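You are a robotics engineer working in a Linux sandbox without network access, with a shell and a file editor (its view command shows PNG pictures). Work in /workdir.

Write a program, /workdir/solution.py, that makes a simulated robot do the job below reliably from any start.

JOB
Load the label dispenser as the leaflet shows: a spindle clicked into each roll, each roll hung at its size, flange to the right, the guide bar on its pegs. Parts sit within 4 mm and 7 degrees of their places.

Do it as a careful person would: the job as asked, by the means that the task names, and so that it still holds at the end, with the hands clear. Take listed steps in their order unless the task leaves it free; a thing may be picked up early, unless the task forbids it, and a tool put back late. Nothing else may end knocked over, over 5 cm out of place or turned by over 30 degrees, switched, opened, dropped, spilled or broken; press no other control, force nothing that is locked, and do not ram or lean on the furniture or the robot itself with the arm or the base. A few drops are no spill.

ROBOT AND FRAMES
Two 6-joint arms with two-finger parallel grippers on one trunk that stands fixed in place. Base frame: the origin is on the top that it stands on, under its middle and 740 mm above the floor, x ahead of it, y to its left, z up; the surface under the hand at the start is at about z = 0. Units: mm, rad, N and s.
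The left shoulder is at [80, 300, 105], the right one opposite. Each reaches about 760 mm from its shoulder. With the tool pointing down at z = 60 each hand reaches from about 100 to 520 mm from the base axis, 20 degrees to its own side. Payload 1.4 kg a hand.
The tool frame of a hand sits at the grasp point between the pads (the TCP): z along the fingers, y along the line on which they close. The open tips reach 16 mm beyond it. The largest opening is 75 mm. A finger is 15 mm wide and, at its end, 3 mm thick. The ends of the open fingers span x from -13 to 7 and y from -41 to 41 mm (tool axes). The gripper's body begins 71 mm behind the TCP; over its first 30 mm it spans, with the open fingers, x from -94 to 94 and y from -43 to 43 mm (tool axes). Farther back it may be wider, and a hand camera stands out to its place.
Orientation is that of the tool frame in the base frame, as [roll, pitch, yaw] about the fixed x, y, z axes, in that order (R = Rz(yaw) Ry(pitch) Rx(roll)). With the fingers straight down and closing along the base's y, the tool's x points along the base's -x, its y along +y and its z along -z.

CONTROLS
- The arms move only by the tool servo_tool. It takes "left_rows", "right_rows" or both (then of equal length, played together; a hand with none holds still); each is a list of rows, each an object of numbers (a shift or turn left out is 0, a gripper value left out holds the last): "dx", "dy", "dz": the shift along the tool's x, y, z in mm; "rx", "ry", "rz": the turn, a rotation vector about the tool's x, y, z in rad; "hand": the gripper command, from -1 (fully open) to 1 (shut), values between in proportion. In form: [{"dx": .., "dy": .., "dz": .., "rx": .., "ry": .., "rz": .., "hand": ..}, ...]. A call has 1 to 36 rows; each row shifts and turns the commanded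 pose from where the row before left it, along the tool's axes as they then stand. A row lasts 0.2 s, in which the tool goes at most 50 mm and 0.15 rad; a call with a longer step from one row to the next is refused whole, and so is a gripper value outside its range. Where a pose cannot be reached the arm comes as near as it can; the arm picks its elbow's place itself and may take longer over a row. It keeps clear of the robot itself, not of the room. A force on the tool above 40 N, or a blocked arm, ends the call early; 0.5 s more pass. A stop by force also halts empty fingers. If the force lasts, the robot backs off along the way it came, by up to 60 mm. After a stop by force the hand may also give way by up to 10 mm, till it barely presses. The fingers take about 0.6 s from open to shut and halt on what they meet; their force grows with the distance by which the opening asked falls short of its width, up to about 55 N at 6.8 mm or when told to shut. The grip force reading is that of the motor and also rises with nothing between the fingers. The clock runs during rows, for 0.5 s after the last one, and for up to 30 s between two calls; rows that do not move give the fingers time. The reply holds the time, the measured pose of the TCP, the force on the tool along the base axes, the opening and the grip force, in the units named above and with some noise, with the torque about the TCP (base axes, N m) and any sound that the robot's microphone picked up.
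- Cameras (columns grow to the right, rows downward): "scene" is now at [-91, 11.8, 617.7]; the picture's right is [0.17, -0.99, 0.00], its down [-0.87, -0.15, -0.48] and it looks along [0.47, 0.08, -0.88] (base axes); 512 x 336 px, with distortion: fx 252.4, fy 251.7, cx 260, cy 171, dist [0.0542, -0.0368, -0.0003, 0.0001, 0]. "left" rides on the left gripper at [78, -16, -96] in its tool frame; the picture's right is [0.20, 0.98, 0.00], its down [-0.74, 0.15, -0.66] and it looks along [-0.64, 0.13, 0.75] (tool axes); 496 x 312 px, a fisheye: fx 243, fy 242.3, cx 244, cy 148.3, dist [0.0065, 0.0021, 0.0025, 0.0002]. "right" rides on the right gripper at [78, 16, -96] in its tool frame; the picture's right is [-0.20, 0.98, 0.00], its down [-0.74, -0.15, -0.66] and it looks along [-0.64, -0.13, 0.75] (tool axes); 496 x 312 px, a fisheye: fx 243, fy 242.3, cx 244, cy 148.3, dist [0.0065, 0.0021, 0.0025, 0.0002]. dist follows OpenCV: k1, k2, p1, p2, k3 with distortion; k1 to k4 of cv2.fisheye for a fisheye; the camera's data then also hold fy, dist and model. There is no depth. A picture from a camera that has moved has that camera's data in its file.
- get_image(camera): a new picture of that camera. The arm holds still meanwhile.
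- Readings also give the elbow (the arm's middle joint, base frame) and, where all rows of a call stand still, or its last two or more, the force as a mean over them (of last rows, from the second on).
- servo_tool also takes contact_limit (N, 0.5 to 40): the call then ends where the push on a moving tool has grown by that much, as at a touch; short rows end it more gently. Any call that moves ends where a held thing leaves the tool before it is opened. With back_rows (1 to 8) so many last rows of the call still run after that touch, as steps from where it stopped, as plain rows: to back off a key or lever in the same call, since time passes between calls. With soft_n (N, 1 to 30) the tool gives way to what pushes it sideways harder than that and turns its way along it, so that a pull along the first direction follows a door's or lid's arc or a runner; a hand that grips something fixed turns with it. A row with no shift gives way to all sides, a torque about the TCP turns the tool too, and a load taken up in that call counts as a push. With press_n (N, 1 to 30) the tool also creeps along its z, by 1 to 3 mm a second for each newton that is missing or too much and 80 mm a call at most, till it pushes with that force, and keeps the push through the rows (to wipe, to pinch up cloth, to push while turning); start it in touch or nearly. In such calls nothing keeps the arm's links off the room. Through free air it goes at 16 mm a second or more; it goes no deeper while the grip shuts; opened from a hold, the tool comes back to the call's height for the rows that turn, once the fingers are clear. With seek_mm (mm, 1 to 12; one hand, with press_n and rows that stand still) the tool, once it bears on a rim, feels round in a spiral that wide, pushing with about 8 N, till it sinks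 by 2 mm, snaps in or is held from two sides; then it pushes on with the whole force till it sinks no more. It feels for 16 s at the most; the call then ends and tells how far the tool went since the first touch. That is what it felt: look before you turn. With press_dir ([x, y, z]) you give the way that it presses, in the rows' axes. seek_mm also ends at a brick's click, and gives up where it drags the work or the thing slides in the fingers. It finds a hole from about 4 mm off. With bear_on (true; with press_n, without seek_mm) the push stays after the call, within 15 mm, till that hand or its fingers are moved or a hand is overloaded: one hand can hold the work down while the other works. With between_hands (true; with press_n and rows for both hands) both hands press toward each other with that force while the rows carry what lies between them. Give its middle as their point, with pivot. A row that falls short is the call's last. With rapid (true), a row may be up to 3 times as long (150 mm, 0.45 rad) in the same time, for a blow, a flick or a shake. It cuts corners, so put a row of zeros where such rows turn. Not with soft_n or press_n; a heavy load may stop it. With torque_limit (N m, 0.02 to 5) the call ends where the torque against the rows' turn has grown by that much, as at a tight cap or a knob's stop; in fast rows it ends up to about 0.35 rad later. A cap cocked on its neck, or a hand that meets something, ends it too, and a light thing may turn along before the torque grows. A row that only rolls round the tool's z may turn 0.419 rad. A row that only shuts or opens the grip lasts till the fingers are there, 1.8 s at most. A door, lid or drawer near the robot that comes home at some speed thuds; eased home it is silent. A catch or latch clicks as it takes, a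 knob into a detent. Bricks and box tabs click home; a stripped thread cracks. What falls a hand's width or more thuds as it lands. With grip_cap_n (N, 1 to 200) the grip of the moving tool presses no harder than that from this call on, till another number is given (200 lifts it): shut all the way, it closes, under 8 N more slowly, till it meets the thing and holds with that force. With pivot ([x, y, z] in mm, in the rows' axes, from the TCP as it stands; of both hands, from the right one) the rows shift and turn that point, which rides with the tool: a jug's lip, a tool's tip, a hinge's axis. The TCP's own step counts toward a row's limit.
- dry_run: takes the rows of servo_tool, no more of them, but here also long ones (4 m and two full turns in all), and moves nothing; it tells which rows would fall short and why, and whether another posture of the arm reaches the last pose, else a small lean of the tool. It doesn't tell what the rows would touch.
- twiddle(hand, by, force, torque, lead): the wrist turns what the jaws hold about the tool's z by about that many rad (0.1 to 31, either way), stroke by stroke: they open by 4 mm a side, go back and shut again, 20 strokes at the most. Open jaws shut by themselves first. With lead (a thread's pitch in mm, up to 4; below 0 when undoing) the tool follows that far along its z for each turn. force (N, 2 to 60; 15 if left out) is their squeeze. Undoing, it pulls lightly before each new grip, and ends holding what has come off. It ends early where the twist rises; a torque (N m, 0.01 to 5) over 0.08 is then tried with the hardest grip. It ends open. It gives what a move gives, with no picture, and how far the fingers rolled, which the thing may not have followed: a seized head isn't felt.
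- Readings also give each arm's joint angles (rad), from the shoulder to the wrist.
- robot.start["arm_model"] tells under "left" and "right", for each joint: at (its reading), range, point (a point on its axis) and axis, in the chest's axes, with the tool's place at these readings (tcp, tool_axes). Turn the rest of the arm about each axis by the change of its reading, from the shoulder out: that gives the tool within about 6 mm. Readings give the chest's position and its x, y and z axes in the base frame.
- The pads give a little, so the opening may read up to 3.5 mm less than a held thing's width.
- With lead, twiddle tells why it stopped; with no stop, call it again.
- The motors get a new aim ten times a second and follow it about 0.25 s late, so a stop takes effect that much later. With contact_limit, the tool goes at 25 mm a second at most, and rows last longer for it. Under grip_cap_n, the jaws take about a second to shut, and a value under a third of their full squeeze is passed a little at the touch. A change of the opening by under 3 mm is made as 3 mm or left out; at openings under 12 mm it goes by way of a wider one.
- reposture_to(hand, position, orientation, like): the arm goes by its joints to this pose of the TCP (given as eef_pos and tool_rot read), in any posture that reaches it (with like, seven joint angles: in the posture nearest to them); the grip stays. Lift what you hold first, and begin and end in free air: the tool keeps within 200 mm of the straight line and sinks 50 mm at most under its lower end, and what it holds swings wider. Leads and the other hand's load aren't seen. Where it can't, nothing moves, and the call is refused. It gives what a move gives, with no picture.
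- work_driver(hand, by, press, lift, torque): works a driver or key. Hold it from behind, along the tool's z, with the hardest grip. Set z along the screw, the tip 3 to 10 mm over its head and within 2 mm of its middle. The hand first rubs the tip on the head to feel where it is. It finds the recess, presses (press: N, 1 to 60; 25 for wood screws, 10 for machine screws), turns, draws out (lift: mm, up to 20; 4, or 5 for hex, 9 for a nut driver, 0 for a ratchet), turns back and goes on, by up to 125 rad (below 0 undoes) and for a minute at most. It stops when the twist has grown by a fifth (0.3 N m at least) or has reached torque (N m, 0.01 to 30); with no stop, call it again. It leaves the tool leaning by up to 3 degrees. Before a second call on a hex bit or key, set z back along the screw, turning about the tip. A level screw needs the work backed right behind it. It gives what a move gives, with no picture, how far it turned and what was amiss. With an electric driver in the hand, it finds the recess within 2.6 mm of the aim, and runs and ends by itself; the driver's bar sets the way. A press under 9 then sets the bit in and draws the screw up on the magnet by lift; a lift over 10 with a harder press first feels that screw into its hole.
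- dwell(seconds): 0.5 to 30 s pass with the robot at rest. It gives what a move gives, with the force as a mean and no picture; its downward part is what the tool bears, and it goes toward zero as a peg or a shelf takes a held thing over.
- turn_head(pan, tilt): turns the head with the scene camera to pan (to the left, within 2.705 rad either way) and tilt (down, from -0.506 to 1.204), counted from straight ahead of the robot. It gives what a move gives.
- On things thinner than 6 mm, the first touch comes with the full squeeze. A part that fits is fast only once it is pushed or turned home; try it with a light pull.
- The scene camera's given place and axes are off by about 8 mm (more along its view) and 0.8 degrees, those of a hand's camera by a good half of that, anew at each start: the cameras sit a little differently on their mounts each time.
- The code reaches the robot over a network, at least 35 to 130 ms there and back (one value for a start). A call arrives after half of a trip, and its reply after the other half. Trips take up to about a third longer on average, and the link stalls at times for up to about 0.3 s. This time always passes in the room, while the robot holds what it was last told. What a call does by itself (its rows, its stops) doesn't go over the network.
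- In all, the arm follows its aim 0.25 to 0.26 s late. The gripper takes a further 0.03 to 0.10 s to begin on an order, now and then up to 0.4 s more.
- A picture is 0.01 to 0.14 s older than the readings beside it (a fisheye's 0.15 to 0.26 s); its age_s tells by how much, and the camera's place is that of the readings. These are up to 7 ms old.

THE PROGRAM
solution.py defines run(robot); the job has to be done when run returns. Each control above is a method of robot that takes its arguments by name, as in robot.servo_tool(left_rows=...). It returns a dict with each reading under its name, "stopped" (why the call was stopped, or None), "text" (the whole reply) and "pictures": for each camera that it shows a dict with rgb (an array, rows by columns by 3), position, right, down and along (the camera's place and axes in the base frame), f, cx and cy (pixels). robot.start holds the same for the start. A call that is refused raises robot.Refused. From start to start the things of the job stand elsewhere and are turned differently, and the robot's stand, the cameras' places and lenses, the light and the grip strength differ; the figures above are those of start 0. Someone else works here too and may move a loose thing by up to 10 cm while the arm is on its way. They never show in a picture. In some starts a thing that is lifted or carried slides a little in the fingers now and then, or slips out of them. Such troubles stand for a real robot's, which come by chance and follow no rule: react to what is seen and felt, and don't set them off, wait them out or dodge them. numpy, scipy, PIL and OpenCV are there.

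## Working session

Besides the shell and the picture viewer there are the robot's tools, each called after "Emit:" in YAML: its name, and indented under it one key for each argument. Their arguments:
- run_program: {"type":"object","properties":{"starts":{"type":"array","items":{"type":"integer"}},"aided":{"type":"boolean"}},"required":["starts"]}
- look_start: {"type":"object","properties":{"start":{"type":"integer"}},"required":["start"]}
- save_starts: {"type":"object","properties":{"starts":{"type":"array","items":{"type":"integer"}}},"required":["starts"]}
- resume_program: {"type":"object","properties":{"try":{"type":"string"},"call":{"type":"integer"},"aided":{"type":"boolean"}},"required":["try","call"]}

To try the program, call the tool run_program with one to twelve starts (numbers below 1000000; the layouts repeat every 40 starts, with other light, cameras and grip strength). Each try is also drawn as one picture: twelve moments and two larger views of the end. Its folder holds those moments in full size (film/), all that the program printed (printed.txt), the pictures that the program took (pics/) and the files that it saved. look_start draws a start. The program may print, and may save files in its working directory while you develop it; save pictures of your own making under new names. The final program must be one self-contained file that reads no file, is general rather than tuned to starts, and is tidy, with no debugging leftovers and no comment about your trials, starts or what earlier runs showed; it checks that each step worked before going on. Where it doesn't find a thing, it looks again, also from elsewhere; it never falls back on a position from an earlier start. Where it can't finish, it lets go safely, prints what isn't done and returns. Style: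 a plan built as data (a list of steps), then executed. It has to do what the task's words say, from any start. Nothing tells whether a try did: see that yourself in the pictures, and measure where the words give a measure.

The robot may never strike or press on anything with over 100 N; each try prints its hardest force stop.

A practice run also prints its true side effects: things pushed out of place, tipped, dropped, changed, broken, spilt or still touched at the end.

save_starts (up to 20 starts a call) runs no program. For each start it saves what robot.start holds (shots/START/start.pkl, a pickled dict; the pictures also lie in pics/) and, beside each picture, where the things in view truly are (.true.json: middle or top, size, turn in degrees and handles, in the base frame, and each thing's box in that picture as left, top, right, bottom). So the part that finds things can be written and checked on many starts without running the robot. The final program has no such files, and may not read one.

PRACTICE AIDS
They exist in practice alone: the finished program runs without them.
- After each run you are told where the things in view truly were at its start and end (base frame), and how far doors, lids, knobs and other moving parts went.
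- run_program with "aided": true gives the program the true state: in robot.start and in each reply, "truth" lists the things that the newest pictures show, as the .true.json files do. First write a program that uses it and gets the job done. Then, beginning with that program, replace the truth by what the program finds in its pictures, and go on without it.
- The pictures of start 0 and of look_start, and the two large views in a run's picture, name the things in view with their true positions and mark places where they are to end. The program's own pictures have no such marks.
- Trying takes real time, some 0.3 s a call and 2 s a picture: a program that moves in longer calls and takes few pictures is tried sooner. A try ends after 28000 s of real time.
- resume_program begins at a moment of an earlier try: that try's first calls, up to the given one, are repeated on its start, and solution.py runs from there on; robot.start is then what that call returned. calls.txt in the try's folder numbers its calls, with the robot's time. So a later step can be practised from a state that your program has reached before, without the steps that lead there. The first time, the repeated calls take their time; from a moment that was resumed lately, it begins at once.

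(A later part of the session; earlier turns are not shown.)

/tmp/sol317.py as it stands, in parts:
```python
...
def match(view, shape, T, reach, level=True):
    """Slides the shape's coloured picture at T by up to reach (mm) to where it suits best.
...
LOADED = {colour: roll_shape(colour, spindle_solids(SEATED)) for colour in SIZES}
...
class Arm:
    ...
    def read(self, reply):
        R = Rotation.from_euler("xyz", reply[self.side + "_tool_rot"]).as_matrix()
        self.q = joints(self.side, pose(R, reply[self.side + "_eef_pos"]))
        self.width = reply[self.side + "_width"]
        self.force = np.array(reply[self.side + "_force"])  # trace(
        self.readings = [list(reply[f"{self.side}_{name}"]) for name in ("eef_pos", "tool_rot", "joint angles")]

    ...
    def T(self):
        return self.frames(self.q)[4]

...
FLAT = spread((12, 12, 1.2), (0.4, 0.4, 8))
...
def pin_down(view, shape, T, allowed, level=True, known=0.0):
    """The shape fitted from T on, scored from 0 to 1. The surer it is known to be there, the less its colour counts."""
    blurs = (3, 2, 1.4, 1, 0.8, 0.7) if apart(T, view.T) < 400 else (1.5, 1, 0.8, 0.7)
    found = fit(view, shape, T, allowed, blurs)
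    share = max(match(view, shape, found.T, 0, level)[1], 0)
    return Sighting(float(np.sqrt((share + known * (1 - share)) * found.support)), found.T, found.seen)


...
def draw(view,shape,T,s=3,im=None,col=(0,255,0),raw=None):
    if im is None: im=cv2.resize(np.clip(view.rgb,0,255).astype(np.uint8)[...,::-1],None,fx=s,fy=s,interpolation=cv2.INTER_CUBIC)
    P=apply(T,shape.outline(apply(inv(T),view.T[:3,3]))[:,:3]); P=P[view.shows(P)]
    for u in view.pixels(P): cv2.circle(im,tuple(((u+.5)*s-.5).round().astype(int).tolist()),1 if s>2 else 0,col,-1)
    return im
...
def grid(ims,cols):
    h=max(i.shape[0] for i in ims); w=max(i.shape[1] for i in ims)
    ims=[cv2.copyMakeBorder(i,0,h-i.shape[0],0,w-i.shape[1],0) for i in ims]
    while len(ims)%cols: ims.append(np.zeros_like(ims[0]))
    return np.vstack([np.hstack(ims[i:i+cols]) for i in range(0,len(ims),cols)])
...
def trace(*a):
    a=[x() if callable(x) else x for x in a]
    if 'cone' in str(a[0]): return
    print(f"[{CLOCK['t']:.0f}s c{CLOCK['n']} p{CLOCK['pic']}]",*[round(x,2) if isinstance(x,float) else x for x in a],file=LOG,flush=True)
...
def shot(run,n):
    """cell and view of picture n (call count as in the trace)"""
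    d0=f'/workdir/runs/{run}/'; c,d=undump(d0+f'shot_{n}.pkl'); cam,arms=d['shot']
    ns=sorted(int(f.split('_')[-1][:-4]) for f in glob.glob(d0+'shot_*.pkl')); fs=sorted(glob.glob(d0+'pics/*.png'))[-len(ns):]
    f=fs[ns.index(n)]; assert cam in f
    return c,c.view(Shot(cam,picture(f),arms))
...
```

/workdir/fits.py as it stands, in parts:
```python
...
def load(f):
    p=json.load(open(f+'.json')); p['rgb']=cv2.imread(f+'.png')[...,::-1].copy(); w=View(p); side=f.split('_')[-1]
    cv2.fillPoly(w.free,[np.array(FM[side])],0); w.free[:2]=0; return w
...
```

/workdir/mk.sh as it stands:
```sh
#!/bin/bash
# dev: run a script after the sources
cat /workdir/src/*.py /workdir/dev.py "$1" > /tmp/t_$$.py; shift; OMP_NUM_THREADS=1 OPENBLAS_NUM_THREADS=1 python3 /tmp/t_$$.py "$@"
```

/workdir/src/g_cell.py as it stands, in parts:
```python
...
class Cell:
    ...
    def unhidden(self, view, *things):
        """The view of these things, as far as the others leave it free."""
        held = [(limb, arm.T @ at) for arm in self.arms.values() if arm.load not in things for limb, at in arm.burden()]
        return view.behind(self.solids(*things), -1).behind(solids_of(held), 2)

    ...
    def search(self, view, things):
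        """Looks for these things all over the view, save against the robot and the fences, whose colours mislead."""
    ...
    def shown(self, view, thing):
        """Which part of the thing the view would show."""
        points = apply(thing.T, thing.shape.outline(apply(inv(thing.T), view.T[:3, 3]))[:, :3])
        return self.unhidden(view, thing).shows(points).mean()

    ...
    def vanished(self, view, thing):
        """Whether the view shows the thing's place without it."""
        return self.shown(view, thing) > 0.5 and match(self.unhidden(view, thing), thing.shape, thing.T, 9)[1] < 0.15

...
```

View /workdir/v/a.png

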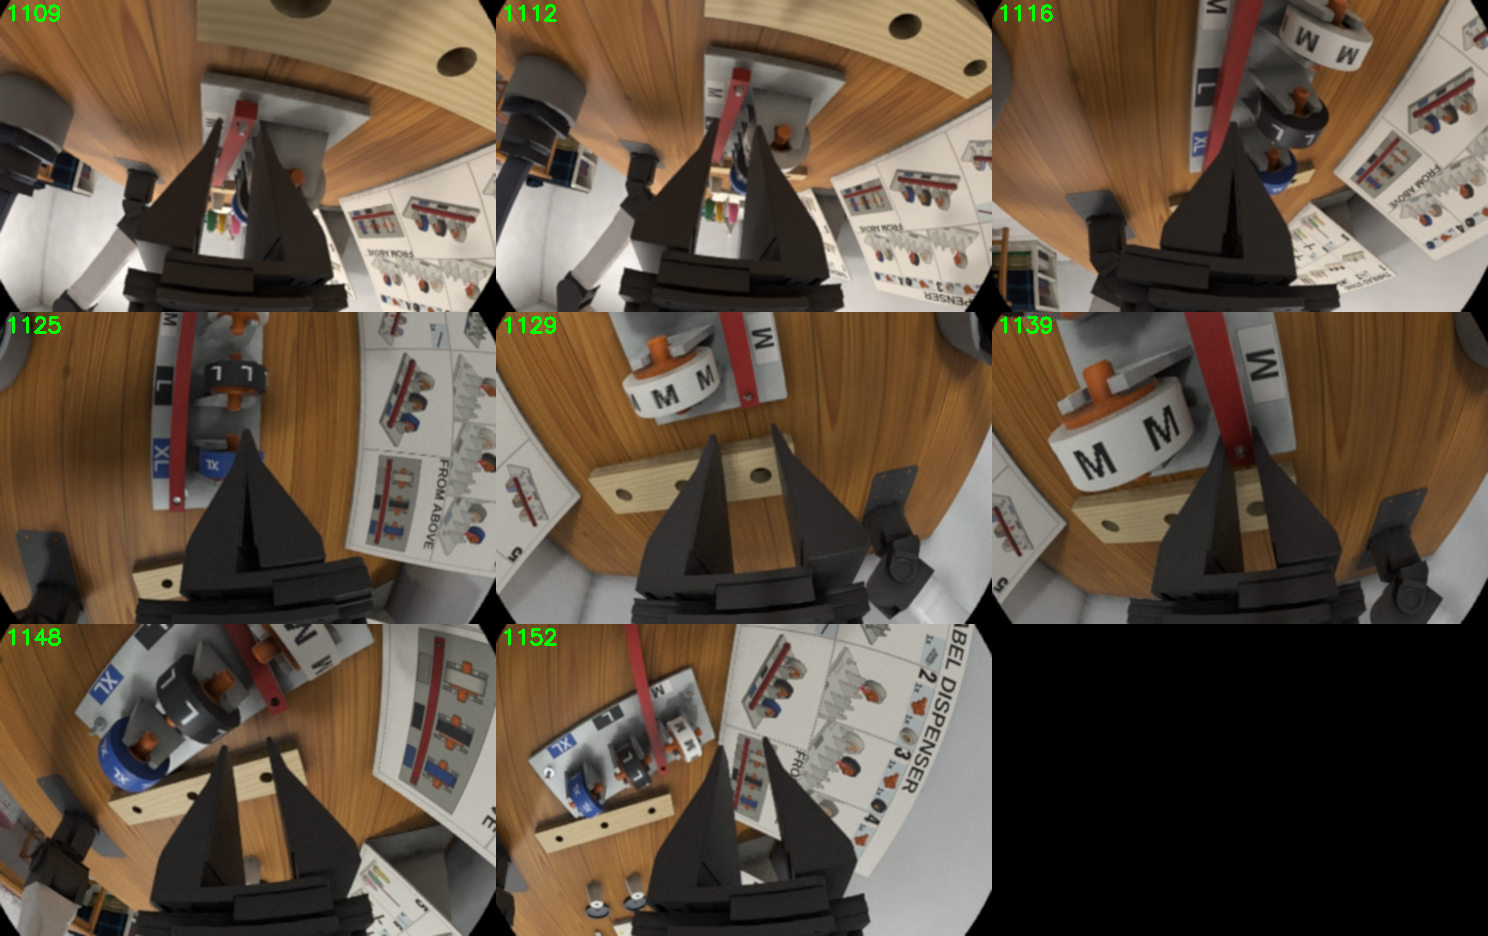

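```bash
cd /workdir; python3 - <<'E'
import glob,re
n=0
for f in sorted(glob.glob('runs/0[2-6]*/trace.txt')):
    L=open(f).read().split('\n')
    idx=[i for i,l in enumerate(L) if 'swept' in l]
    if not idx: continue
    groups=[]; 
    for i in idx:
        if groups and i-groups[-1][-1]<3: groups[-1].append(i)
        else: groups.append([i])
    n+=1
    out=[]
    for g in groups:
        sw=[re.search(r'\((-?[\d.]+), (?:np.float64\()?(-?[\d.e-]+)',L[i]).groups() for i in g]
        nxt=next((l for l in L[g[-1]:] if 'sight guide bar' in l or 'TROUBLE' in l),'')
        out.append(' '.join(f"{float(b):.1f}" for a,b in sw)+' -> '+(re.sub(r'.*err','',nxt) if 'TROUBLE' not in nxt else 'TR'))
    takes=sum('guide bar take' in l for l in L[idx[0]:])
    if len(groups)>1 or takes: print(f[5:-10],takes,' | '.join(out))
print(n)
E
```

```text
Traceback (most recent call last):
  File "<stdin>", line 14, in <module>
AttributeError: 'NoneType' object has no attribute 'groups'
```

```bash
cd /workdir; cat src/d_arm.py src/e_motion.py
```

```text
# ---------------------------------------------------------------- an arm: joints and body

LIMITS = np.array([[-2.58, 3.01], [-1.535, 2.059], [0.5, 3.054], [-1.535, 1.535], [0.035, 3.106], [-2.059, 2.059]])
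UPPER_ARM, FOREARM, WRIST, TOOL = 264.0, (245.0, 60.0), 74.0, (166.3, 44.0)
BASES = {"left": np.array([60.0, 300.0, 105.0]), "right": np.array([60.0, -300.0, 105.0])}
MIRROR = {"left": -1, "right": 1}
TOOL_ON_ROLL = shift(TOOL[0], 0, -TOOL[1]) @ turn(np.pi / 2 * EY)
PLATES = {side: box((18, 102), (base[1] - 104, base[1] + 104), (0, 8)) for side, base in BASES.items()}
OPEN = 75.0


def links(side, q):
    """The frames of base, upper arm, forearm, wrist and tool."""
    s = MIRROR[side]
    base = pose(None, BASES[side]) @ turn(s * q[0] * EZ)
    upper = base @ shift(20) @ turn(q[1] * EY)
    fore = upper @ shift(0, 0, UPPER_ARM) @ turn((q[2] - np.pi / 2) * EY)
    wrist = fore @ shift(FOREARM[0], 0, FOREARM[1]) @ turn(q[3] * EY) @ shift(WRIST)
    tool = wrist @ turn(s * (np.pi / 2 - q[4]) * EZ) @ turn(s * q[5] * EX) @ TOOL_ON_ROLL
    return np.array([base, upper, fore, wrist, tool])


def joints(side, T):
    """The joint angles for a tool pose, or for many at once; nan where it is too far."""
    s, R = MIRROR[side], T[..., :3, :3]
    w = T[..., :3, 3] - TOOL[1] * R[..., 0] - TOOL[0] * R[..., 2] - BASES[side]
    yaw = np.arctan2(w[..., 1], w[..., 0])
    c, n = np.cos(yaw)[..., None], np.sin(yaw)[..., None]
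    ahead, across = c * R[..., 0, :] + n * R[..., 1, :], c * R[..., 1, :] - n * R[..., 0, :]
    pitch = np.arctan2(-R[..., 2, 2], ahead[..., 2])
    u, v = np.hypot(w[..., 0], w[..., 1]) - 20 - WRIST * np.cos(pitch), w[..., 2] + WRIST * np.sin(pitch)
    a, b, d = UPPER_ARM, np.hypot(*FOREARM), np.hypot(u, v)
    with np.errstate(invalid="ignore"):
        shoulder = np.arctan2(u, v) - np.arccos((a * a + d * d - b * b) / (2 * a * d))
        elbow = np.pi - np.arccos((a * a + b * b - d * d) / (2 * a * b)) + np.arctan2(FOREARM[1], FOREARM[0])
    wrist = (pitch - shoulder - elbow + 1.5 * np.pi) % (2 * np.pi) - np.pi
    return np.stack([s * yaw, shoulder, elbow, wrist, np.pi / 2 - s * np.arcsin(np.clip(across[..., 2], -1, 1)),
                     s * np.arctan2(across[..., 0], across[..., 1])], -1)


class Limb:
    """A solid that moves with one of an arm's frames, with points on its skin and the room that it needs."""

    def __init__(self, link, solid, step, room):
        self.link, self.solid, self.room, self.points = link, solid, room, solid.skin(step)
        self.centre = (solid.corners.min(0) + solid.corners.max(0)) / 2
        self.radius = np.linalg.norm(solid.corners - self.centre, axis=1).max()


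def finger(side):
    """One finger's three pieces, with its pad at y = 0. A section: z, the far edge's x, pad's set-back, back."""
    sections = (16, -5, 0, 3), (-8, -22, 0, 8), (-35, -47, 1, 20), (-50, -80, 2, 28), (-71, -80, 2, 31)
    return [Limb(4, Solid([(x, side * y, z) for z, far, *ys in part for x in (far, 7) for y in ys]), step, room)
            for part, step, room in ((sections[:2], 2.5, 0), (sections[1:3], 4, 1), (sections[2:], 7, 3))]


FINGERS = {side: finger(side) for side in (-1, 1)}
HANDS = {side: [Limb(4, box((-94, 8), (-43, 43), (-102, -60)), 9, 4),
                Limb(4, box((8, 66), (-20, 20), (-112, -92)), 9, 4),
                Limb(4, box((62, 96), (16 * s - 16, 16 * s + 16), (-114, -80)), 7, 4),
                Limb(4, Drum(30, -195, 30, -102, x=-44), 14, 5)] for side, s in MIRROR.items()}
ARM = [Limb(0, Drum(52, -105, 52, 35), 30, 8), Limb(1, box((-36, 36), (-46, 46), (25, 300)), 25, 8),
       Limb(2, box((-35, 60), (-46, 46), (-35, 92)), 25, 8), Limb(2, box((40, 275), (-36, 36), (28, 92)), 22, 8),
       Limb(3, box((-74, 32), (-34, 34), (-30, 78)), 16, 6)]


def hand_limbs(side, T, width, load=()):
    """The limbs of a hand at the tool pose T, each with its frame; load holds limbs with frames in the tool's."""
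    return ([(limb, T) for limb in HANDS[side]] + [(limb, T @ at) for limb, at in load]
            + [(limb, T @ shift(0, s * width / 2)) for s in (-1, 1) for limb in FINGERS[s]])


def solids_of(limbs):
    return [limb.solid.moved(T) for limb, T in limbs]


class Room:
    """Solids that limbs have to keep clear of."""

    def __init__(self, solids):
        self.solids = list(solids)
        self.planes = np.vstack([s.planes for s in self.solids])
        self.starts = np.cumsum([0] + [len(s.planes) for s in self.solids[:-1]])

    def clearance(self, limbs, most=20.0, least=0.0):
        """The narrowest gap, up to most; the search ends once it is under least."""
        centres = np.array([T[:3, :3] @ limb.centre + T[:3, 3] for limb, T in limbs])
        bounds = np.maximum.reduceat(centres @ self.planes[:, :3].T + self.planes[:, 3], self.starts, axis=1)
        bounds -= np.array([limb.radius + limb.room for limb, _ in limbs])[:, None]
        near, placed = np.argwhere(bounds < most), {}
        for i, j in near[np.argsort(bounds[tuple(near.T)])]:
            if bounds[i, j] >= most or most < least:
                break
            limb, T = limbs[i]
            if i not in placed:
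                placed[i] = apply(T, limb.points)
            most = min(most, self.solids[j].distance(placed[i]).min() - limb.room)
        return most


# ---------------------------------------------------------------- moving an arm

HOME = np.array([0, -0.55, 1.75, 0.1, np.pi / 2, 0])
FRICTION = np.array([0.27, 0.55, 0.6, 0.5, 0.42, 0.42]) * DEG     # how far a joint trails its aim
EFFORT = np.array([1, 1, 1, 0.6, 0.5, 0.4])                    # how much each joint's way counts
CHANCE = np.random.default_rng(0)
ROW_KEYS = ("dx", "dy", "dz", "rx", "ry", "rz")


class Grip:
    """A way to hold a thing: its pose in the tool's frame, its width there, and how much this way is disliked."""

    def __init__(self, T, width, cost=0.0):
        self.T, self.width, self.cost = T, width, cost
        self.anchor = T                         # where the thing is expected between the fingers
        self.opening, self.release = min(OPEN, width + 16), width + 7


class Arm:
    """One arm: what it reads, what it was told, how it errs and what it holds."""

    def __init__(self, robot, side):
        self.robot, self.side = robot, side
        self.read(robot.start)
        self.first, self.aim, self.friction, self.sag = self.q, self.q, FRICTION, np.zeros(6)
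        self.offsets, self.footing = np.zeros(6), np.eye(4)     # how the joints and the base differ from the readings
        self.mount = inv(self.T) @ camera_pose(robot.start["pictures"][side])
        self.load = self.grip = None            # the thing held, and how
        self.fumbles, self.balks = 0, []        # troubles since it was grasped; tool poses that the robot refuses
        self.trail, self.heard = [], ""         # postures passed; the robot's words on the last move

    def read(self, reply):
        R = Rotation.from_euler("xyz", reply[self.side + "_tool_rot"]).as_matrix()
        self.q = joints(self.side, pose(R, reply[self.side + "_eef_pos"]))
        self.width = reply[self.side + "_width"]
        self.force = np.array(reply[self.side + "_force"])  # trace(
        self.readings = [list(reply[f"{self.side}_{name}"]) for name in ("eef_pos", "tool_rot", "joint angles")]

    def frames(self, q):
        return self.footing @ links(self.side, q + self.offsets)

    @property
    def T(self):
        return self.frames(self.q)[4]

    def solve(self, T):
        return joints(self.side, inv(self.footing) @ T) - self.offsets

    def leeway(self, q):
        """How far the joint nearest to its limit is from it."""
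        low, high = LIMITS[:, 0] - np.minimum(self.offsets, 0), LIMITS[:, 1] - np.maximum(self.offsets, 0)
        return np.nan_to_num(np.minimum(q - low, high - q).min(-1), nan=-1.0)

    def burden(self):
        return carried(self.load.shape, self.grip.T) if self.load else ()

    def solids(self, q=None, width=None):
        frames = self.frames(self.q if q is None else q)
        return solids_of(hand_limbs(self.side, frames[4], self.width if width is None else width)
                         + [(limb, frames[limb.link]) for limb in ARM])

    def clearance(self, q, room, width, load=(), most=20.0, least=0.0, slack=0.0):
        """The narrowest gap between this arm at q and the room or the robot, which is taken as slimmer by slack."""
        frames = self.frames(q)
        limbs = hand_limbs(self.side, frames[4], width, load) + [(limb, frames[limb.link]) for limb in ARM[1:]]
        return self.crowding(frames, width, load, room.clearance(limbs, most, least) - slack, least - slack) + slack

    def crowding(self, frames, width, load=(), most=20.0, least=0.0):
        """The narrowest gap between the hand and the bases and upper arms, with the other arm at home."""
        for side, base in BASES.items():
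            if most >= least and norm((frames[4][:3, 3] - base)[:2]) < 270:
                near = frames if side == self.side else links(side, HOME)
                room = Room([PLATES[side], *solids_of([(limb, near[limb.link]) for limb in ARM[:2]])])
                most = room.clearance(hand_limbs(self.side, frames[4], width, load), most, least)
        return most

    def rows(self, aim, pace):
        """Rows from the present aim straight through joint space, pace mm each, eased at both ends."""
        A, B = links(self.side, self.aim)[4], links(self.side, aim)[4]
        length = max(apart(A, B), 330 * norm(turn_of(inv(A) @ B)), 480 * np.abs(aim - self.aim).max())
        for n in itertools.count(int(length / pace) + 1):
            speeds = np.minimum(np.minimum(np.arange(1, n + 1), np.arange(n, 0, -1)), 2)
            poses = [A] + [links(self.side, self.aim + (aim - self.aim) * f)[4] for f in speeds.cumsum() / speeds.sum()]
            steps = np.array([gap(inv(P) @ Q, np.eye(4)) for P, Q in zip(poses, poses[1:])])
            if (np.linalg.norm(steps.reshape(-1, 2, 3), axis=2) < (pace, 0.145)).all():
                self.aim = aim
                return [dict(zip(ROW_KEYS, step)) for step in steps.tolist()]

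    def course(self, postures, pace):
        """Rows through these postures, each aimed at so far beyond as the joints will trail."""
        rows, lag = [], self.aim - self.q - self.sag
        for q, step in zip(postures, np.diff([self.q, *postures], axis=0)):
            way, most = np.sign(step), self.friction + (0.8 * DEG if np.abs(step).max() < 0.1 else 0)
            lag = np.where(np.abs(step) > 0.05 * DEG, way * np.clip(way * lag, 0.8 * self.friction, most), lag)
            rows += self.rows(q + lag + self.sag, pace)
        return rows

    def send(self, rows, **options):
        """Plays the rows; gives why they were stopped, if they were."""
        self.heard = ""
        for first in range(0, len(rows), 36):
            reply = self.robot.servo_tool(**{self.side + "_rows": rows[first:first + 36]}, **options)
            self.read(reply)
            self.heard += reply["text"]
            if reply["stopped"]:
                self.aim = self.q
                return reply["stopped"]

    def move(self, postures, pace=45.0):
        """Through these postures; learns how far the joints trail."""
        step = np.diff([self.q, *postures], axis=0)[-1]
        stopped = self.send(self.course(postures, pace) + [{}])
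        if stopped:
            raise Trouble(f"the {self.side} arm was stopped: {stopped}")
        if "out of reach" in self.heard:
            return self.reset_aim()
        surprise = np.clip(self.aim - self.q - self.sag - np.sign(step) * self.friction, -0.4 * DEG, 0.4 * DEG)
        surprise *= np.abs(step) > 2 * DEG
        self.sag, self.friction = self.sag + 0.15 * surprise, self.friction + 0.06 * np.sign(step) * surprise

    def balks_at(self, T):
        """Asks the robot, which keeps off its own body, whether it would stop short of T or of lifting from there."""
        poses = np.array([T @ shift(0, 0, -26), T @ shift(0, 0, 1), shift(0, 0, 20) @ T])
        rows = copy.copy(self).course(self.solve(poses), 45)
        balks = "would meet" in self.robot.dry_run(**{self.side + "_rows": rows[:36]})["text"]
        self.balks += [T] * balks
        trace(*(['  balks'] if balks else ['cone']))
        return balks

    def straight(self, T):
        """Postures along the straight line from here to the tool pose T."""
        step = gap(T, self.T)
        n = int(max(norm(step[:3]) / 35, norm(step[3:]) / 0.2)) + 1
        postures = [self.solve(nudge(self.T, step * (k + 1) / n)) for k in range(n)]
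        if self.leeway(np.array(postures)).min() < -0.02:
            raise Trouble(f"the {self.side} arm does not reach")
        return postures

    def glide(self, T, within=None, pace=14.0):
        """Straight to T; corrects until the readings are within so many mm across, and thrice that in height."""
        misses = []
        for tries in range(14):
            self.move(self.straight(T), pace)
            misses.append(gap(T, self.T))
            if within is None or norm(misses[-1] * (1, 1, 1 / 3, 40, 40, 40)) < within * max(1, tries / 3):
                trace(*(['      glide', np.array(misses)[:, :3].round(1).tolist()] if tries > 4 else ['cone']))
                return
            if tries > 2 and min(norm(miss[:3]) for miss in misses) > 4.5:
                break
        trace('      glide', np.array(misses)[:, :3].round(1).tolist())
        if apart(T, self.T) > 4.5:
            self.balks.append(T)
            raise Trouble(f"the {self.side} hand is held back")

    def open_to(self, width):
        rows = [{"hand": float(np.clip(1 - 2 * width / OPEN, -1, 1))}, {}]
        for _ in range(3):
            if abs(self.width - width) < 2 or not self.send(rows):
                break

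    def press(self, force):
        """Pushes straight down for a moment, then eases off; tells whether a click was heard."""
        down = (-self.T[2, :3]).tolist()
        self.send([{}] * 10, press_n=force, press_dir=down)
        clicked = "snap" in self.heard or "click" in self.heard
        self.send([{}] * 8, press_n=1, press_dir=down)
        self.aim = self.q
        return clicked

    def reset_aim(self):
        """After a press or a stop the motors' aim is not known: in free air, sets it to where the arm stands."""
        aim, (position, orientation, like) = self.q, self.readings
        with suppress(self.robot.Refused):
            self.read(self.robot.reposture_to(hand=self.side, position=position, orientation=orientation, like=like))
        self.aim = aim

    def holds(self, grip):
        return grip.width - 5 < self.width < grip.width + 3


@lru_cache(maxsize=None)
def limbs_of(shape):
    return [Limb(4, solid, 4, 0) for solid in shape.solids]


def carried(shape, grip):
    return [(limb, grip) for limb in limbs_of(shape)]


def route(arm, goal, room, margin):
    """Postures from here to the goal that keep the margin, or near both ends as much as these do; or None."""
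    width, load, ends = max(arm.width, 0), arm.burden(), (arm.q, goal)
    gaps = [arm.clearance(q, room, width, load, margin, -99) - 1.5 for q in ends]

    def free(a, b):
        n = int(np.abs(a - b).max() / 0.03) + 2
        for f in sorted(range(1, n + 1), key=lambda k: -(k & -k)):
            q = a + (b - a) * f / n
            need = min(margin, *(g + 70 * np.abs(q - end).max() for g, end in zip(gaps, ends)))
            if arm.clearance(q, room, width, load, need + 0.1, need) < need:
                return False
        return True

    if free(*ends):
        return [goal]
    vias = [arm.solve(shift(0, 0, up) @ arm.frames(q)[4] @ shift(0, 0, -back))
            for q in (*ends, (arm.q + goal) / 2) for up in (0, 40, 90, 160) for back in (0, 50)]
    vias += [CHANCE.dirichlet((0.5, 0.5, 0.5)) @ np.array([*ends, HOME]) + CHANCE.normal(0, 0.3, 6) for _ in range(120)]

    def length(postures):
        return np.linalg.norm(np.diff(postures, axis=0) * EFFORT, axis=1).sum()

    vias = [q for q in [*vias, *arm.trail[-4:], HOME] if arm.leeway(q) > 0.03]
    vias.sort(key=lambda q: length([arm.q, q, goal]))
    trees = [[arm.q]], [[goal]]         # free paths from either end
    for via, breadth in [(via, breadth) for breadth in (0, 4) for via in vias]:
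        paths = [tree[:1] + sorted(tree[1:], key=lambda path: length([path[-1], via]))[:breadth] for tree in trees]
        paths = [next((path + [via] for path in near if free(path[-1], via)), None) for near in paths]
        if all(paths):
            return paths[0][1:] + paths[1][-2::-1]
        for tree, path in zip(trees, paths):
            tree += [path] * bool(path)
```

```bash
cd /workdir; python3 - <<'E'
import glob,re
n=0
for f in sorted(glob.glob('runs/0[2-6]*/trace.txt')):
    L=open(f).read().split('\n')
    idx=[i for i,l in enumerate(L) if 'swept (' in l]
    if not idx: continue
    groups=[]; 
    for i in idx:
        if groups and i-groups[-1][-1]<3: groups[-1].append(i)
        else: groups.append([i])
    n+=1
    out=[]
    for g in groups:
        sw=[re.search(r'\((-?[\d.]+), (?:np.float64\()?(-?[\d.e-]+)',L[i]).groups() for i in g]
        nxt=next((l for l in L[g[-1]:] if 'sight guide bar' in l or 'TROUBLE' in l),'')
        out.append(' '.join(f"{float(b):.1f}" for a,b in sw)+' -> '+(re.sub(r'.*err','',nxt) if 'TROUBLE' not in nxt else 'TR'))
    takes=sum('guide bar take' in l for l in L[idx[0]:])
    if len(groups)>1 or takes or f>'runs/046': print(f[5:-10],takes,' | '.join(out))
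print(n)
E
```

```text
024_start6 0 -0.7 -0.1 -3.8 -0.3 -4.1 -0.1 -4.1 -0.2 -> TR | 0.0 0.1 -0.5 ->  [-0.   0.3 -0.7] t0
046_start228 0 -0.1 1.6 -1.2 1.7 -1.5 1.1 ->  [ 0.3 -0.2 -0.2] t0
047_start204 0 -0.1 0.8 -0.1 ->  [-0.2  1.2 -0.7] t0
047_start212 0 -0.2 0.3 -0.5 ->  [ 0.6  0.6 -0.3] t0
047_start223 0 -0.1 0.5 -0.1 ->  [-0.7  1.1  0. ] t0
047_start258 0 -0.3 0.1 -0.7 ->  [ 0.3  2.2 -0.4] t0
047_start61 0 -0.1 1.3 -1.0 0.9 -1.5 ->  [ 1.9  0.7 -0.1] t0
047_start73 0 0.0 0.6 -0.3 ->  [-0.2 -1.3  1. ] t0
047_start80 0 0.2 0.6 -0.0 ->  [-1.  -0.4 -0.8] t0
047_start93 0 0.1 0.2 -0.3 ->  [ 1.3 -0.6 -1. ] t0
048_start62 0 -0.2 0.4 -0.6 ->  [-0.5  1.6  0.8] t0
048_start63 0 -0.1 0.2 -0.3 ->  [-0.5  0.6  0.1] t0
048_start64 0 0.0 0.4 -0.2 ->  [0.2 0.6 0.5] t0
048_start65 0 0.0 0.4 -0.8 ->  [ 2.3  1.6 -0.3] t0
048_start66 0 -0.2 0.2 -0.4 ->  [ 0.8  0.1 -1.1] t0
048_start67 0 0.1 0.3 -0.4 ->  [ 0.6 -0.7 -1. ] t0
048_start68 0 0.1 0.3 -0.5 ->  [ 0.7 -0.6  0.2] t0
048_start69 0 0.3 0.4 -0.3 ->  [-0.3  0.2 -1.7] t0
048_start70 0 -0.1 0.4 -0.3 ->  [-0.8  2.3 -1.9] t0
048_start71 0 0.1 0.7 -0.5 ->  [ 1.2 -0.  -1.9] t0
048_start72 0 -0.0 0.4 -0.1 ->  [-0.1  1.8 -0.3] t0
048_start85 0 -0.2 0.4 -0.6 ->  [-0.1  0.1  0.5] t0
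049_start74 0 -0.3 0.2 -0.8 ->  [0.6 0.3 0.5] t0
049_start75 0 0.2 0.5 0.2 ->  [1.8 1.5 0.3] t0
049_start77 0 -0.0 0.5 -0.5 ->  [-1.  -1.3 -0.8] t0
049_start78 0 -0.1 0.4 -0.5 -> TR
049_start79 0 0.2 0.6 0.0 ->  [-1.4  3.5 -2.2] t0
049_start81 0 -0.2 0.2 -0.9 ->  [-0.6  3.8 -0.5] t0
049_start82 0 -0.0 0.3 -0.4 ->  [ 1.2  0.9 -0.7] t0
049_start83 0 -0.1 0.3 -0.3 ->  [ 1.5 -0.1 -0.6] t0
049_start84 0 0.1 0.5 -0.8 ->  [-0.9  2.7 -1.7] t0
049_start86 0 -0.0 0.4 -0.4 ->  [ 0.9  0.4 -2. ] t0
049_start87 2 0.1 1.1 -1.6 1.4 -2.2 1.1 -2.1 0.8 -> TR | 0.0 0.4 -0.3 ->  [ 0.8 -1.1  3.2] t0
051_start76 0 0.2 0.3 -0.4 ->  [ 0.6 -0.3 -0.6] t0
052_start100 0 -0.4 0.4 -0.3 ->  [-1.3  2.2 -0.4] t0
052_start116 0 -0.0 0.3 -0.7 ->  [-0.   0.9  1.4] t0
052_start127 0 -0.1 0.3 -0.4 ->  [ 0.4 -0.5 -0.9] t0
052_start88 0 0.2 0.5 -0.5 ->  [-0.   2.6 -0.1] t0
052_start89 0 0.1 0.7 -0.6 ->  [ 0.  -0.1  0. ] t0
052_start90 0 -0.3 -0.2 -0.5 ->  [ 1.4 -3.7 -0.9] t0
052_start91 0 -0.1 0.3 -0.3 ->  [-0.3  2.8 -1.4] t0
052_start94 0 -0.1 0.4 -0.4 ->  [ 1.  -0.3  0.3] t0
052_start95 0 -0.1 0.3 -0.6 ->  [0.5 0.3 1.1] t0
052_start96 0 -0.0 0.3 -0.5 ->  [ 1.3 -1.8  1.7] t0
052_start97 0 0.0 0.2 -0.6 ->  [-0.5 -1.3  0.8] t0
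052_start99 0 -0.2 0.7 -0.2 ->  [-0.6  2.1 -0.9] t0
055_start317 0 -0.0 0.4 -0.6 ->  [-1.4 -0.6 -1.2] t0
055_start319 0 -0.2 0.1 -0.4 ->  [ 0.2  2.5 -1.9] t0
057_start319 0 0.1 0.3 -0.2 ->  [ 0.   3.5 -0.4] t0
058_start317 0 -0.1 1.6 0.7 ->  [ 1.   0.4 -0.9] t0
059_start317 0 0.0 0.4 -0.5 ->  [ 1.2 -1.4  0.4] t0
060_start319 0 -0.0 0.4 -0.3 ->  [ 0.5  3.6 -0.7] t0
061_start319 0 -0.3 0.2 -0.3 ->  [-0.1  3.2 -0.9] t0
062_start317 2 0.0 1.1 -1.4 -0.8 ->  [ 1.2  0.3 -0.1] t0
110
```

```bash
cd /workdir; cat src/f_find.py; grep -n "def match" -A32 src/b_vision.py; cat rs.sh r2.py; cat r.py 2>/dev/null
```

```text
# ---------------------------------------------------------------- finding things in a picture

CELL = 4.0
GROUND = np.moveaxis(np.mgrid[-60:760:CELL, -700:760:CELL, 0:1][..., 0], 0, -1)
LEAFLET_LEAN, LEAFLET_HEIGHT = 0.5, 275.0
POST = Drum(50, 0, 40, 560)
STAND = [Drum(52, 0, 50, 28), box((-250, 0), (-45, 45), (0, 32)), *PLATES.values()]
DESK = box((-900, 1200), (-1200, 1200), (-100, 0))
Sighting = namedtuple("Sighting", "score T seen")


def fences(view):
    """Solids for what bounds the desk: the leaning leaflets, the back wall and the wall on the left."""
    wood = ndimage.binary_opening((sample(view.like("desk"), view.pixels(GROUND)) > 0) & view.shows(GROUND))
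    parts = ndimage.label(wood)[0]
    wood = (np.bincount(parts.ravel()) > 1500)[parts] & wood
    xs, ys = GROUND[:, 0, 0], GROUND[0, :, 1]
    foot = ndimage.grey_closing(np.maximum((wood * xs[:, None]).max(0), 400), int(110 / CELL))
    wall = np.percentile((wood * ys).max(1)[(xs > 220) & (xs < 600)], 70)
    solids = [box((foot.max() + 5, 1200), (-900, 900), (0, 900)), box((-400, 900), (wall, wall + 300), (0, 900))]
    for k in range(0, len(ys) - 6, 6):
        x = foot[k:k + 7].min()
        if x < foot.max() - 40 and ys[k] < wall - 30:
            solids.append(Solid([(x + d, y, z) for y in ys[[k, k + 6]] for d, z in (
                (0, 0), (LEAFLET_LEAN * LEAFLET_HEIGHT, LEAFLET_HEIGHT), (300, LEAFLET_HEIGHT), (300, 0))]))
    return solids


def spots(view, colour, size, count):
    """Places over the desk where the colour stands out in a patch of about this size."""
    level = GROUND + (0, 0, BLOCK_HEIGHT + 4)
    like = sample(view.may_be(colour), view.pixels(level)).clip(0) * view.shows(level) * (level[..., 0] < 600)
    like = ndimage.gaussian_filter(like, size / CELL / 4) - ndimage.gaussian_filter(like, size / CELL / 2)
    peaks = (like == ndimage.maximum_filter(like, int(size / CELL))) & (like > 0.04)
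    return level[peaks][np.argsort(-like[peaks])][:count]


def resting(shape, place, R, level=0.0):
    """The pose at this place in which the shape, turned by R, touches the level."""
    return pose(R, (place[0], place[1], level - (shape.corners @ R[2]).min()))


def leans(*tilts):
    """Turns that lean z by so many degrees, in so many directions."""
    return [frame((0, 0, 0), heading(a, tilt * DEG))[:3, :3] for tilt, n in tilts for a in around(n)]


def yaws(n, part=1.0):
    return [turn(a * part * EZ)[:3, :3] for a in around(n)]


FLAT = spread((12, 12, 1.2), (0.4, 0.4, 8))
LOOSE = spread((8, 8, 5), 10)
SEEN_BEFORE, HELD = 0.3, 0.42       # how surely such a thing is known to be there


def pin_down(view, shape, T, allowed, level=True, known=0.0):
    """The shape fitted from T on, scored from 0 to 1. The surer it is known to be there, the less its colour counts."""
    blurs = (3, 2, 1.4, 1, 0.8, 0.7) if apart(T, view.T) < 400 else (1.5, 1, 0.8, 0.7)
    found = fit(view, shape, T, allowed, blurs)
    share = max(match(view, shape, found.T, 0, level)[1], 0)
    return Sighting(float(np.sqrt((share + known * (1 - share)) * found.support)), found.T, found.seen)


# The ways in which things rest: the tilt of the axis in degrees, and the height of the middle.
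RESTS = {SPINDLE: [(67, 14.7), (0, 28), (0, 30)], BAR: [(0, 6), (0, PEG[2] + 6)],
         **{shape: [(0, 10), (0, 28), (90, 28)] for shape in ROLLS.values()},
         **{shape: [(0, 28), (90, SLOT_HEIGHT), (90, 28)] for shape in (*TOPPED.values(), *LOADED.values())}}


def steadied(view, shape, sighting, known):
    """The sighting, held to a known way of resting if that suits the picture as well."""
    eye, place, axis = view.T[:3, 3], sighting.T[:3, 3], sighting.T[:3, 2]
    for tilt, height in sorted(RESTS.get(shape, ()), key=lambda rest: abs(rest[1] - place[2])):
        if abs(angle_between(axis, EZ) / DEG - tilt) < 17 and abs(place[2] - height) < 8:
            way = np.arctan2(axis[1], axis[0])
            T = frame(place + (place - eye) * (height - place[2]) / (place[2] - eye[2]), heading(way, tilt * DEG),
                      sighting.T[:3, 1])
            held = pin_down(view, shape, T, spread((6, 6, 1), (15 / shape.radius, 15 / shape.radius, 8)), known=known)
            if held.score > sighting.score - 0.06:
                return held
    return sighting


Kind = namedtuple("Kind", "colour size turns allowed least")
KINDS = {
    DISPENSER: Kind("grey", 130, yaws(36), FLAT, 0.42),
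    LOADING_BLOCK: Kind("pine", 110, yaws(24, 0.5), FLAT, 0.2),
    SPINDLE_BLOCK: Kind("pine", 110, yaws(24, 0.5), FLAT, 0.2),
    BAR: Kind("red", 120, yaws(36, 0.5), spread((12, 12, 3), (1, 1, 8)), 0.35),
    CONE: Kind("white", 36, yaws(1), FLAT, 0.55),
    DISH: Kind("grey", 56, yaws(1), FLAT, 0.6),
    SPINDLE: Kind("orange", 36, leans((0, 1), (67, 16), (135, 8)), LOOSE, 0.4),
    **{shape: Kind(colour, 56, leans((0, 1), (20, 6), (36, 10), (62, 10), (90, 12)), LOOSE, 0.45)
       for colour, shape in ROLLS.items()},
    **{shape: Kind(colour, 56, leans((0, 1)), LOOSE, 0.45) for colour, shape in TOPPED.items()},
    **{shape: Kind(colour, 56, leans((0, 1), (35, 10), (90, 16), (145, 10)), LOOSE, 0.45)
       for colour, shape in LOADED.items()},
}


def find_at(view, shape, place, reach, others):
    """The shape near this place, in whichever way it rests on the desk or on the others (a Room)."""
    kind, guesses = KINDS[shape], []
    for R in kind.turns:
        start = resting(shape, place, R)
        guesses.append(match(view, shape, start, reach))
        if kind.allowed is not FLAT and R[2, 2] > 0.99:
            guesses.append(match(view, shape, shift(0, 0, 2.5 if shape is SPINDLE else BLOCK_HEIGHT) @ start, reach))
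    sightings = [Sighting(0.0, start, 0.0)]
    for _, share, T in sorted(guesses, key=lambda guess: -guess[0]):
        if share > 0.1 and len(sightings) < 5 and credible(shape, T, others):
            sightings.append(pin_down(view, shape, match(view, shape, T, 4)[2], kind.allowed))
    return max((s._replace(score=s.score * min(1, s.seen / 0.6)) for s in sightings), key=lambda s: s.score)


def credible(shape, T, others):
    """Whether the shape at T lies neither deep in one of the others nor in the air."""
    flat = KINDS[shape].allowed is FLAT
    middle = np.array([[*T[:2, 3], 4 if flat else T[2, 3]]])
    buried = min(s.distance(middle)[0] for s in others.solids) <= 0
    if flat or (buried and shape is BAR):
        return not buried
    standing = T[2, 2] > 0.97 and "orange" in shape.colours
    limbs = limbs_of(shape)
    room = others.clearance([(limb, T) for limb in (limbs[:2] if standing else limbs)], 25, -99)
    return room > -7 and (room < 8 + 14 * standing or apply(T, shape.corners)[:, 2].min() < 1)


123:def match(view, shape, T, reach, level=True):
124-    """Slides the shape's coloured picture at T by up to reach (mm) to where it suits best.
125-
126-    Gives the area that speaks for it there, less that of its colour close around it; the share of its unhidden area
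127-    that this is; and the pose: at the same height if level, else at the same distance from the camera."""
128-    eye, distance = view.T[:3, 3], apart(T, view.T)
129-    scale = view.f[0] / distance
130-    rim = int(2 + 5 * scale)
131-    lo, hi = view.window(apply(T, shape.corners), rim + 1)
132-    stride = int(np.sqrt(np.prod(hi - lo) / 2500)) + 1
133-    rays = view.rays[lo[1]:hi[1]:stride, lo[0]:hi[0]:stride]
134-    if not rays.size:
135-        return 0.0, 0.0, T
136-    local, bodies = inv(T) @ view.T, shape.solids + shape.marks
137-    hits = np.array([b.entry(local[:3, 3], rays.reshape(-1, 3) @ local[:3, :3].T) for b in bodies])
138-    inside = np.isfinite(hits.min(0)).reshape(rays.shape[:2])
139-    colours = np.array([b.colour for b in bodies])[hits.argmin(0)].reshape(inside.shape)
140-    n = int(reach * scale) + 1
141-    wide = np.arange(lo[1] - n, hi[1] + n), np.arange(lo[0] - n, hi[0] + n)
142-    wide = np.ix_(np.clip(wide[0], 0, view.size[1] - 1), np.clip(wide[1], 0, view.size[0] - 1))
143-    free = (view.depth[wide] > distance - 12).astype(np.float32)
144-
145-    def covered(image, mask):
146-        stamp = np.zeros((hi - lo)[::-1], np.float32)
147-        stamp[::stride, ::stride] = mask * (stride / scale) ** 2
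148-        return cv2.matchTemplate(image, stamp, cv2.TM_CCORR)
149-
150-    outside = ndimage.distance_transform_edt(~inside) * stride
151-    score = sum(covered(view.may_be(c)[wide] * free, inside & (colours == c)) for c in set(colours[inside]))
152-    score = score - covered(np.maximum(view.like(shape.colour)[wide], 0) * (view.depth[wide] > 5e3),
153-                            (outside > 1.5) & (outside <= rim))
154-    whole, steps = inside.sum() * (stride / scale) ** 2 + 1e-6, np.arange(-n, n + 1)
155-    v, u = np.unravel_index(np.argmax(score - 0.03 * whole * np.hypot(steps, steps[:, None]) / n), score.shape)
#!/bin/bash
# dev: build for a resume: rs.sh RUN CALL
echo "RUN,CALL='$1',$2" > /tmp/rc.py; /workdir/bld.sh /tmp/rc.py /workdir/r.py
def run(robot):
    global LOG,MOST_TROUBLES
    LOG=open('trace.txt','w'); MOST_TROUBLES=5
    r=Counted(robot); c,d=undump(f'/workdir/runs/{RUN}/cell_{CALL}.pkl',r); CLOCK['n']=1000
    for a in c.arms.values(): a.read(robot.start); a.aim=a.q; a.load=None; a.trail=[]
    b=c['guide bar']; b.T=None; b.near=False
    for a in c.arms.values(): a.reset_aim()
    c.survey()
    print([s.text for s in execute(c)])
def run(robot):
    global LOG,MOST_TROUBLES
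    LOG=open('trace.txt','w'); MOST_TROUBLES=3
    r=Counted(robot); c,d=undump(f'/workdir/runs/{RUN}/cell_{CALL}.pkl',r); CLOCK['n']=CALL
    for a in c.arms.values(): a.read(robot.start)
    print([s.text for s in execute(c)])
```

```bash
cd /workdir; cat > /tmp/a.py <<'E'
import re
def rep(R,n):
    c,v=shot(R,n); D=c['dispenser']; u=c.unhidden(v,D)
    a=[x for x in c.arms.values() if x.load]
    print(R,n,a and a[0].load.name,'shown %.2f'%c.shown(v,D),'match',np.round(match(u,D.shape,D.T,9)[:2],2),'pin %.2f'%pin_down(u,D.shape,D.T,FLAT).score, c.vanished(v,D))
for n in (1051,1057,1109,1112,1129,1139,1148,1021): rep('062_start317',n)
E
./mk.sh /tmp/a.py; grep -n "guide bar take\|in hand" runs/049_start87/trace.txt | tail -12
```

```text
062_start317 1051 guide bar shown 0.46 match [13781.09     0.94] pin 0.79 False
062_start317 1057 guide bar shown 0.40 match [11794.11     0.92] pin 0.74 False
062_start317 1109 [] shown 0.42 match [9068.04    0.8 ] pin 0.69 False
062_start317 1112 [] shown 0.49 match [10324.7      0.83] pin 0.70 False
062_start317 1129 [] shown 0.25 match [5007.33    0.82] pin 0.71 False
062_start317 1139 guide bar shown 0.20 match [4526.81    0.79] pin 0.50 False
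062_start317 1148 [] shown 0.36 match [2367.95    0.27] pin 0.18 False
062_start317 1021 guide bar shown 0.36 match [8061.84    0.71] pin 0.68 False
295:[822s c523 p523] guide bar take L w14z6t-30x-110 tilt29 c2.1
298:[838s c535 p535]   in hand 0.89 [ 3.03  2.53  1.33  0.11 -1.11 -0.41] err [  0.6 -11.   -6.5] t1
301:[841s c538 p538]   in hand 0.89 [ 3.02  2.62  1.53  0.15 -1.02 -0.46] err [  6.2 -10.4  -6.8] t1
303:[844s c542 p542]   in hand 0.67 [ 1.69  2.11  0.66  0.08 -0.18 -0.4 ] err [  5.3 -11.7  -5.8] t1
377:[1040s c671 p671]   in hand 0.72 [ 4.54  3.7   3.51  0.55 -1.25 -0.73] err [  5.4 -12.1  -7.7] t0
381:[1042s c673 p673]   in hand 0.89 [-1.27  1.72 -3.3  -0.2   0.08  0.13] err [  3.2 -11.8  -4.4] t0
383:[1047s c679 p679]   in hand 0.8 [-1.38  1.93 -2.82  0.17  0.18 -0.02] err [  3.7 -11.9  -4.9] t1
411:[1146s c722 p722] guide bar take L w14z6t-30x-110 tilt30 c3.4
414:[1158s c727 p727] guide bar take L w14z6t-30x-110 tilt30 c1.9
417:[1173s c739 p739]   in hand 0.84 [ 1.01 -0.71  2.43 -0.02  0.88  0.29] err [1.  0.9 3.5] t1
420:[1181s c742 p742]   in hand 0.91 [ 0.32 -0.33  1.99  0.01  0.41  0.03] err [0.2 1.7 0.3] t1
422:[1185s c746 p746]   in hand 0.79 [ 0.47 -0.31  1.51 -0.1   0.3   0.1 ] err [-0.6  1.8  0.5] t0
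```

```bash
cd /workdir; cat > /tmp/a.py <<'E'
ims=[]
for n in (1125,1129,1139):
    c,v=shot('062_start317',n); D=c['dispenser']
    im=draw(c.unhidden(v,D),D.shape,D.T,2)
    im=draw(v,LOADED['white'],c['white roll'].T,2,im,(255,0,255))
    ims.append(im)
    a=c.arms['right']; print(n,a.T[:3,3],a.T[:3,2])
cv2.imwrite('v/a.png',grid(ims,2))
E
./mk.sh /tmp/a.py; tail -n +1 runs/062_start317/calls.txt | sed -n '728,752p' | cut -c1-160; ls runs/062_start317/film
```

```text
1125 [ 245.91 -100.64  142.88] [ 0.27  0.57 -0.78]
1129 [225.16  62.17  95.01] [ 0.    0.01 -1.  ]
1139 [223.7   59.26  60.27] [-0.01 -0.02 -1.  ]
728 1212.4 s dwell
729 1212.5 s get_image
730 1219.5 s servo_tool
731 1220.7 s dwell
732 1220.9 s get_image
733 1222.8 s dwell
734 1223.6 s reposture_to
735 1224.5 s reposture_to
736 1230.5 s servo_tool
737 1231.8 s dwell
738 1231.9 s get_image
739 1237.7 s servo_tool
740 1238.9 s dwell
741 1239.0 s get_image
742 1241.2 s dwell
743 1242.1 s reposture_to
744 1242.9 s reposture_to
745 1247.8 s servo_tool
746 1249.0 s dwell
747 1249.2 s get_image
748 1254.4 s servo_tool
749 1255.6 s dwell
750 1255.7 s get_image
751 1257.7 s dwell
752 1258.5 s reposture_to
00_915s.png
01_915s.png
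02_967s.png
03_1019s.png
04_1074s.png
05_1131s.png
06_1197s.png
07_1212s.png
08_1232s.png
09_1249s.png
10_1285s.png
11_1285s.png
```

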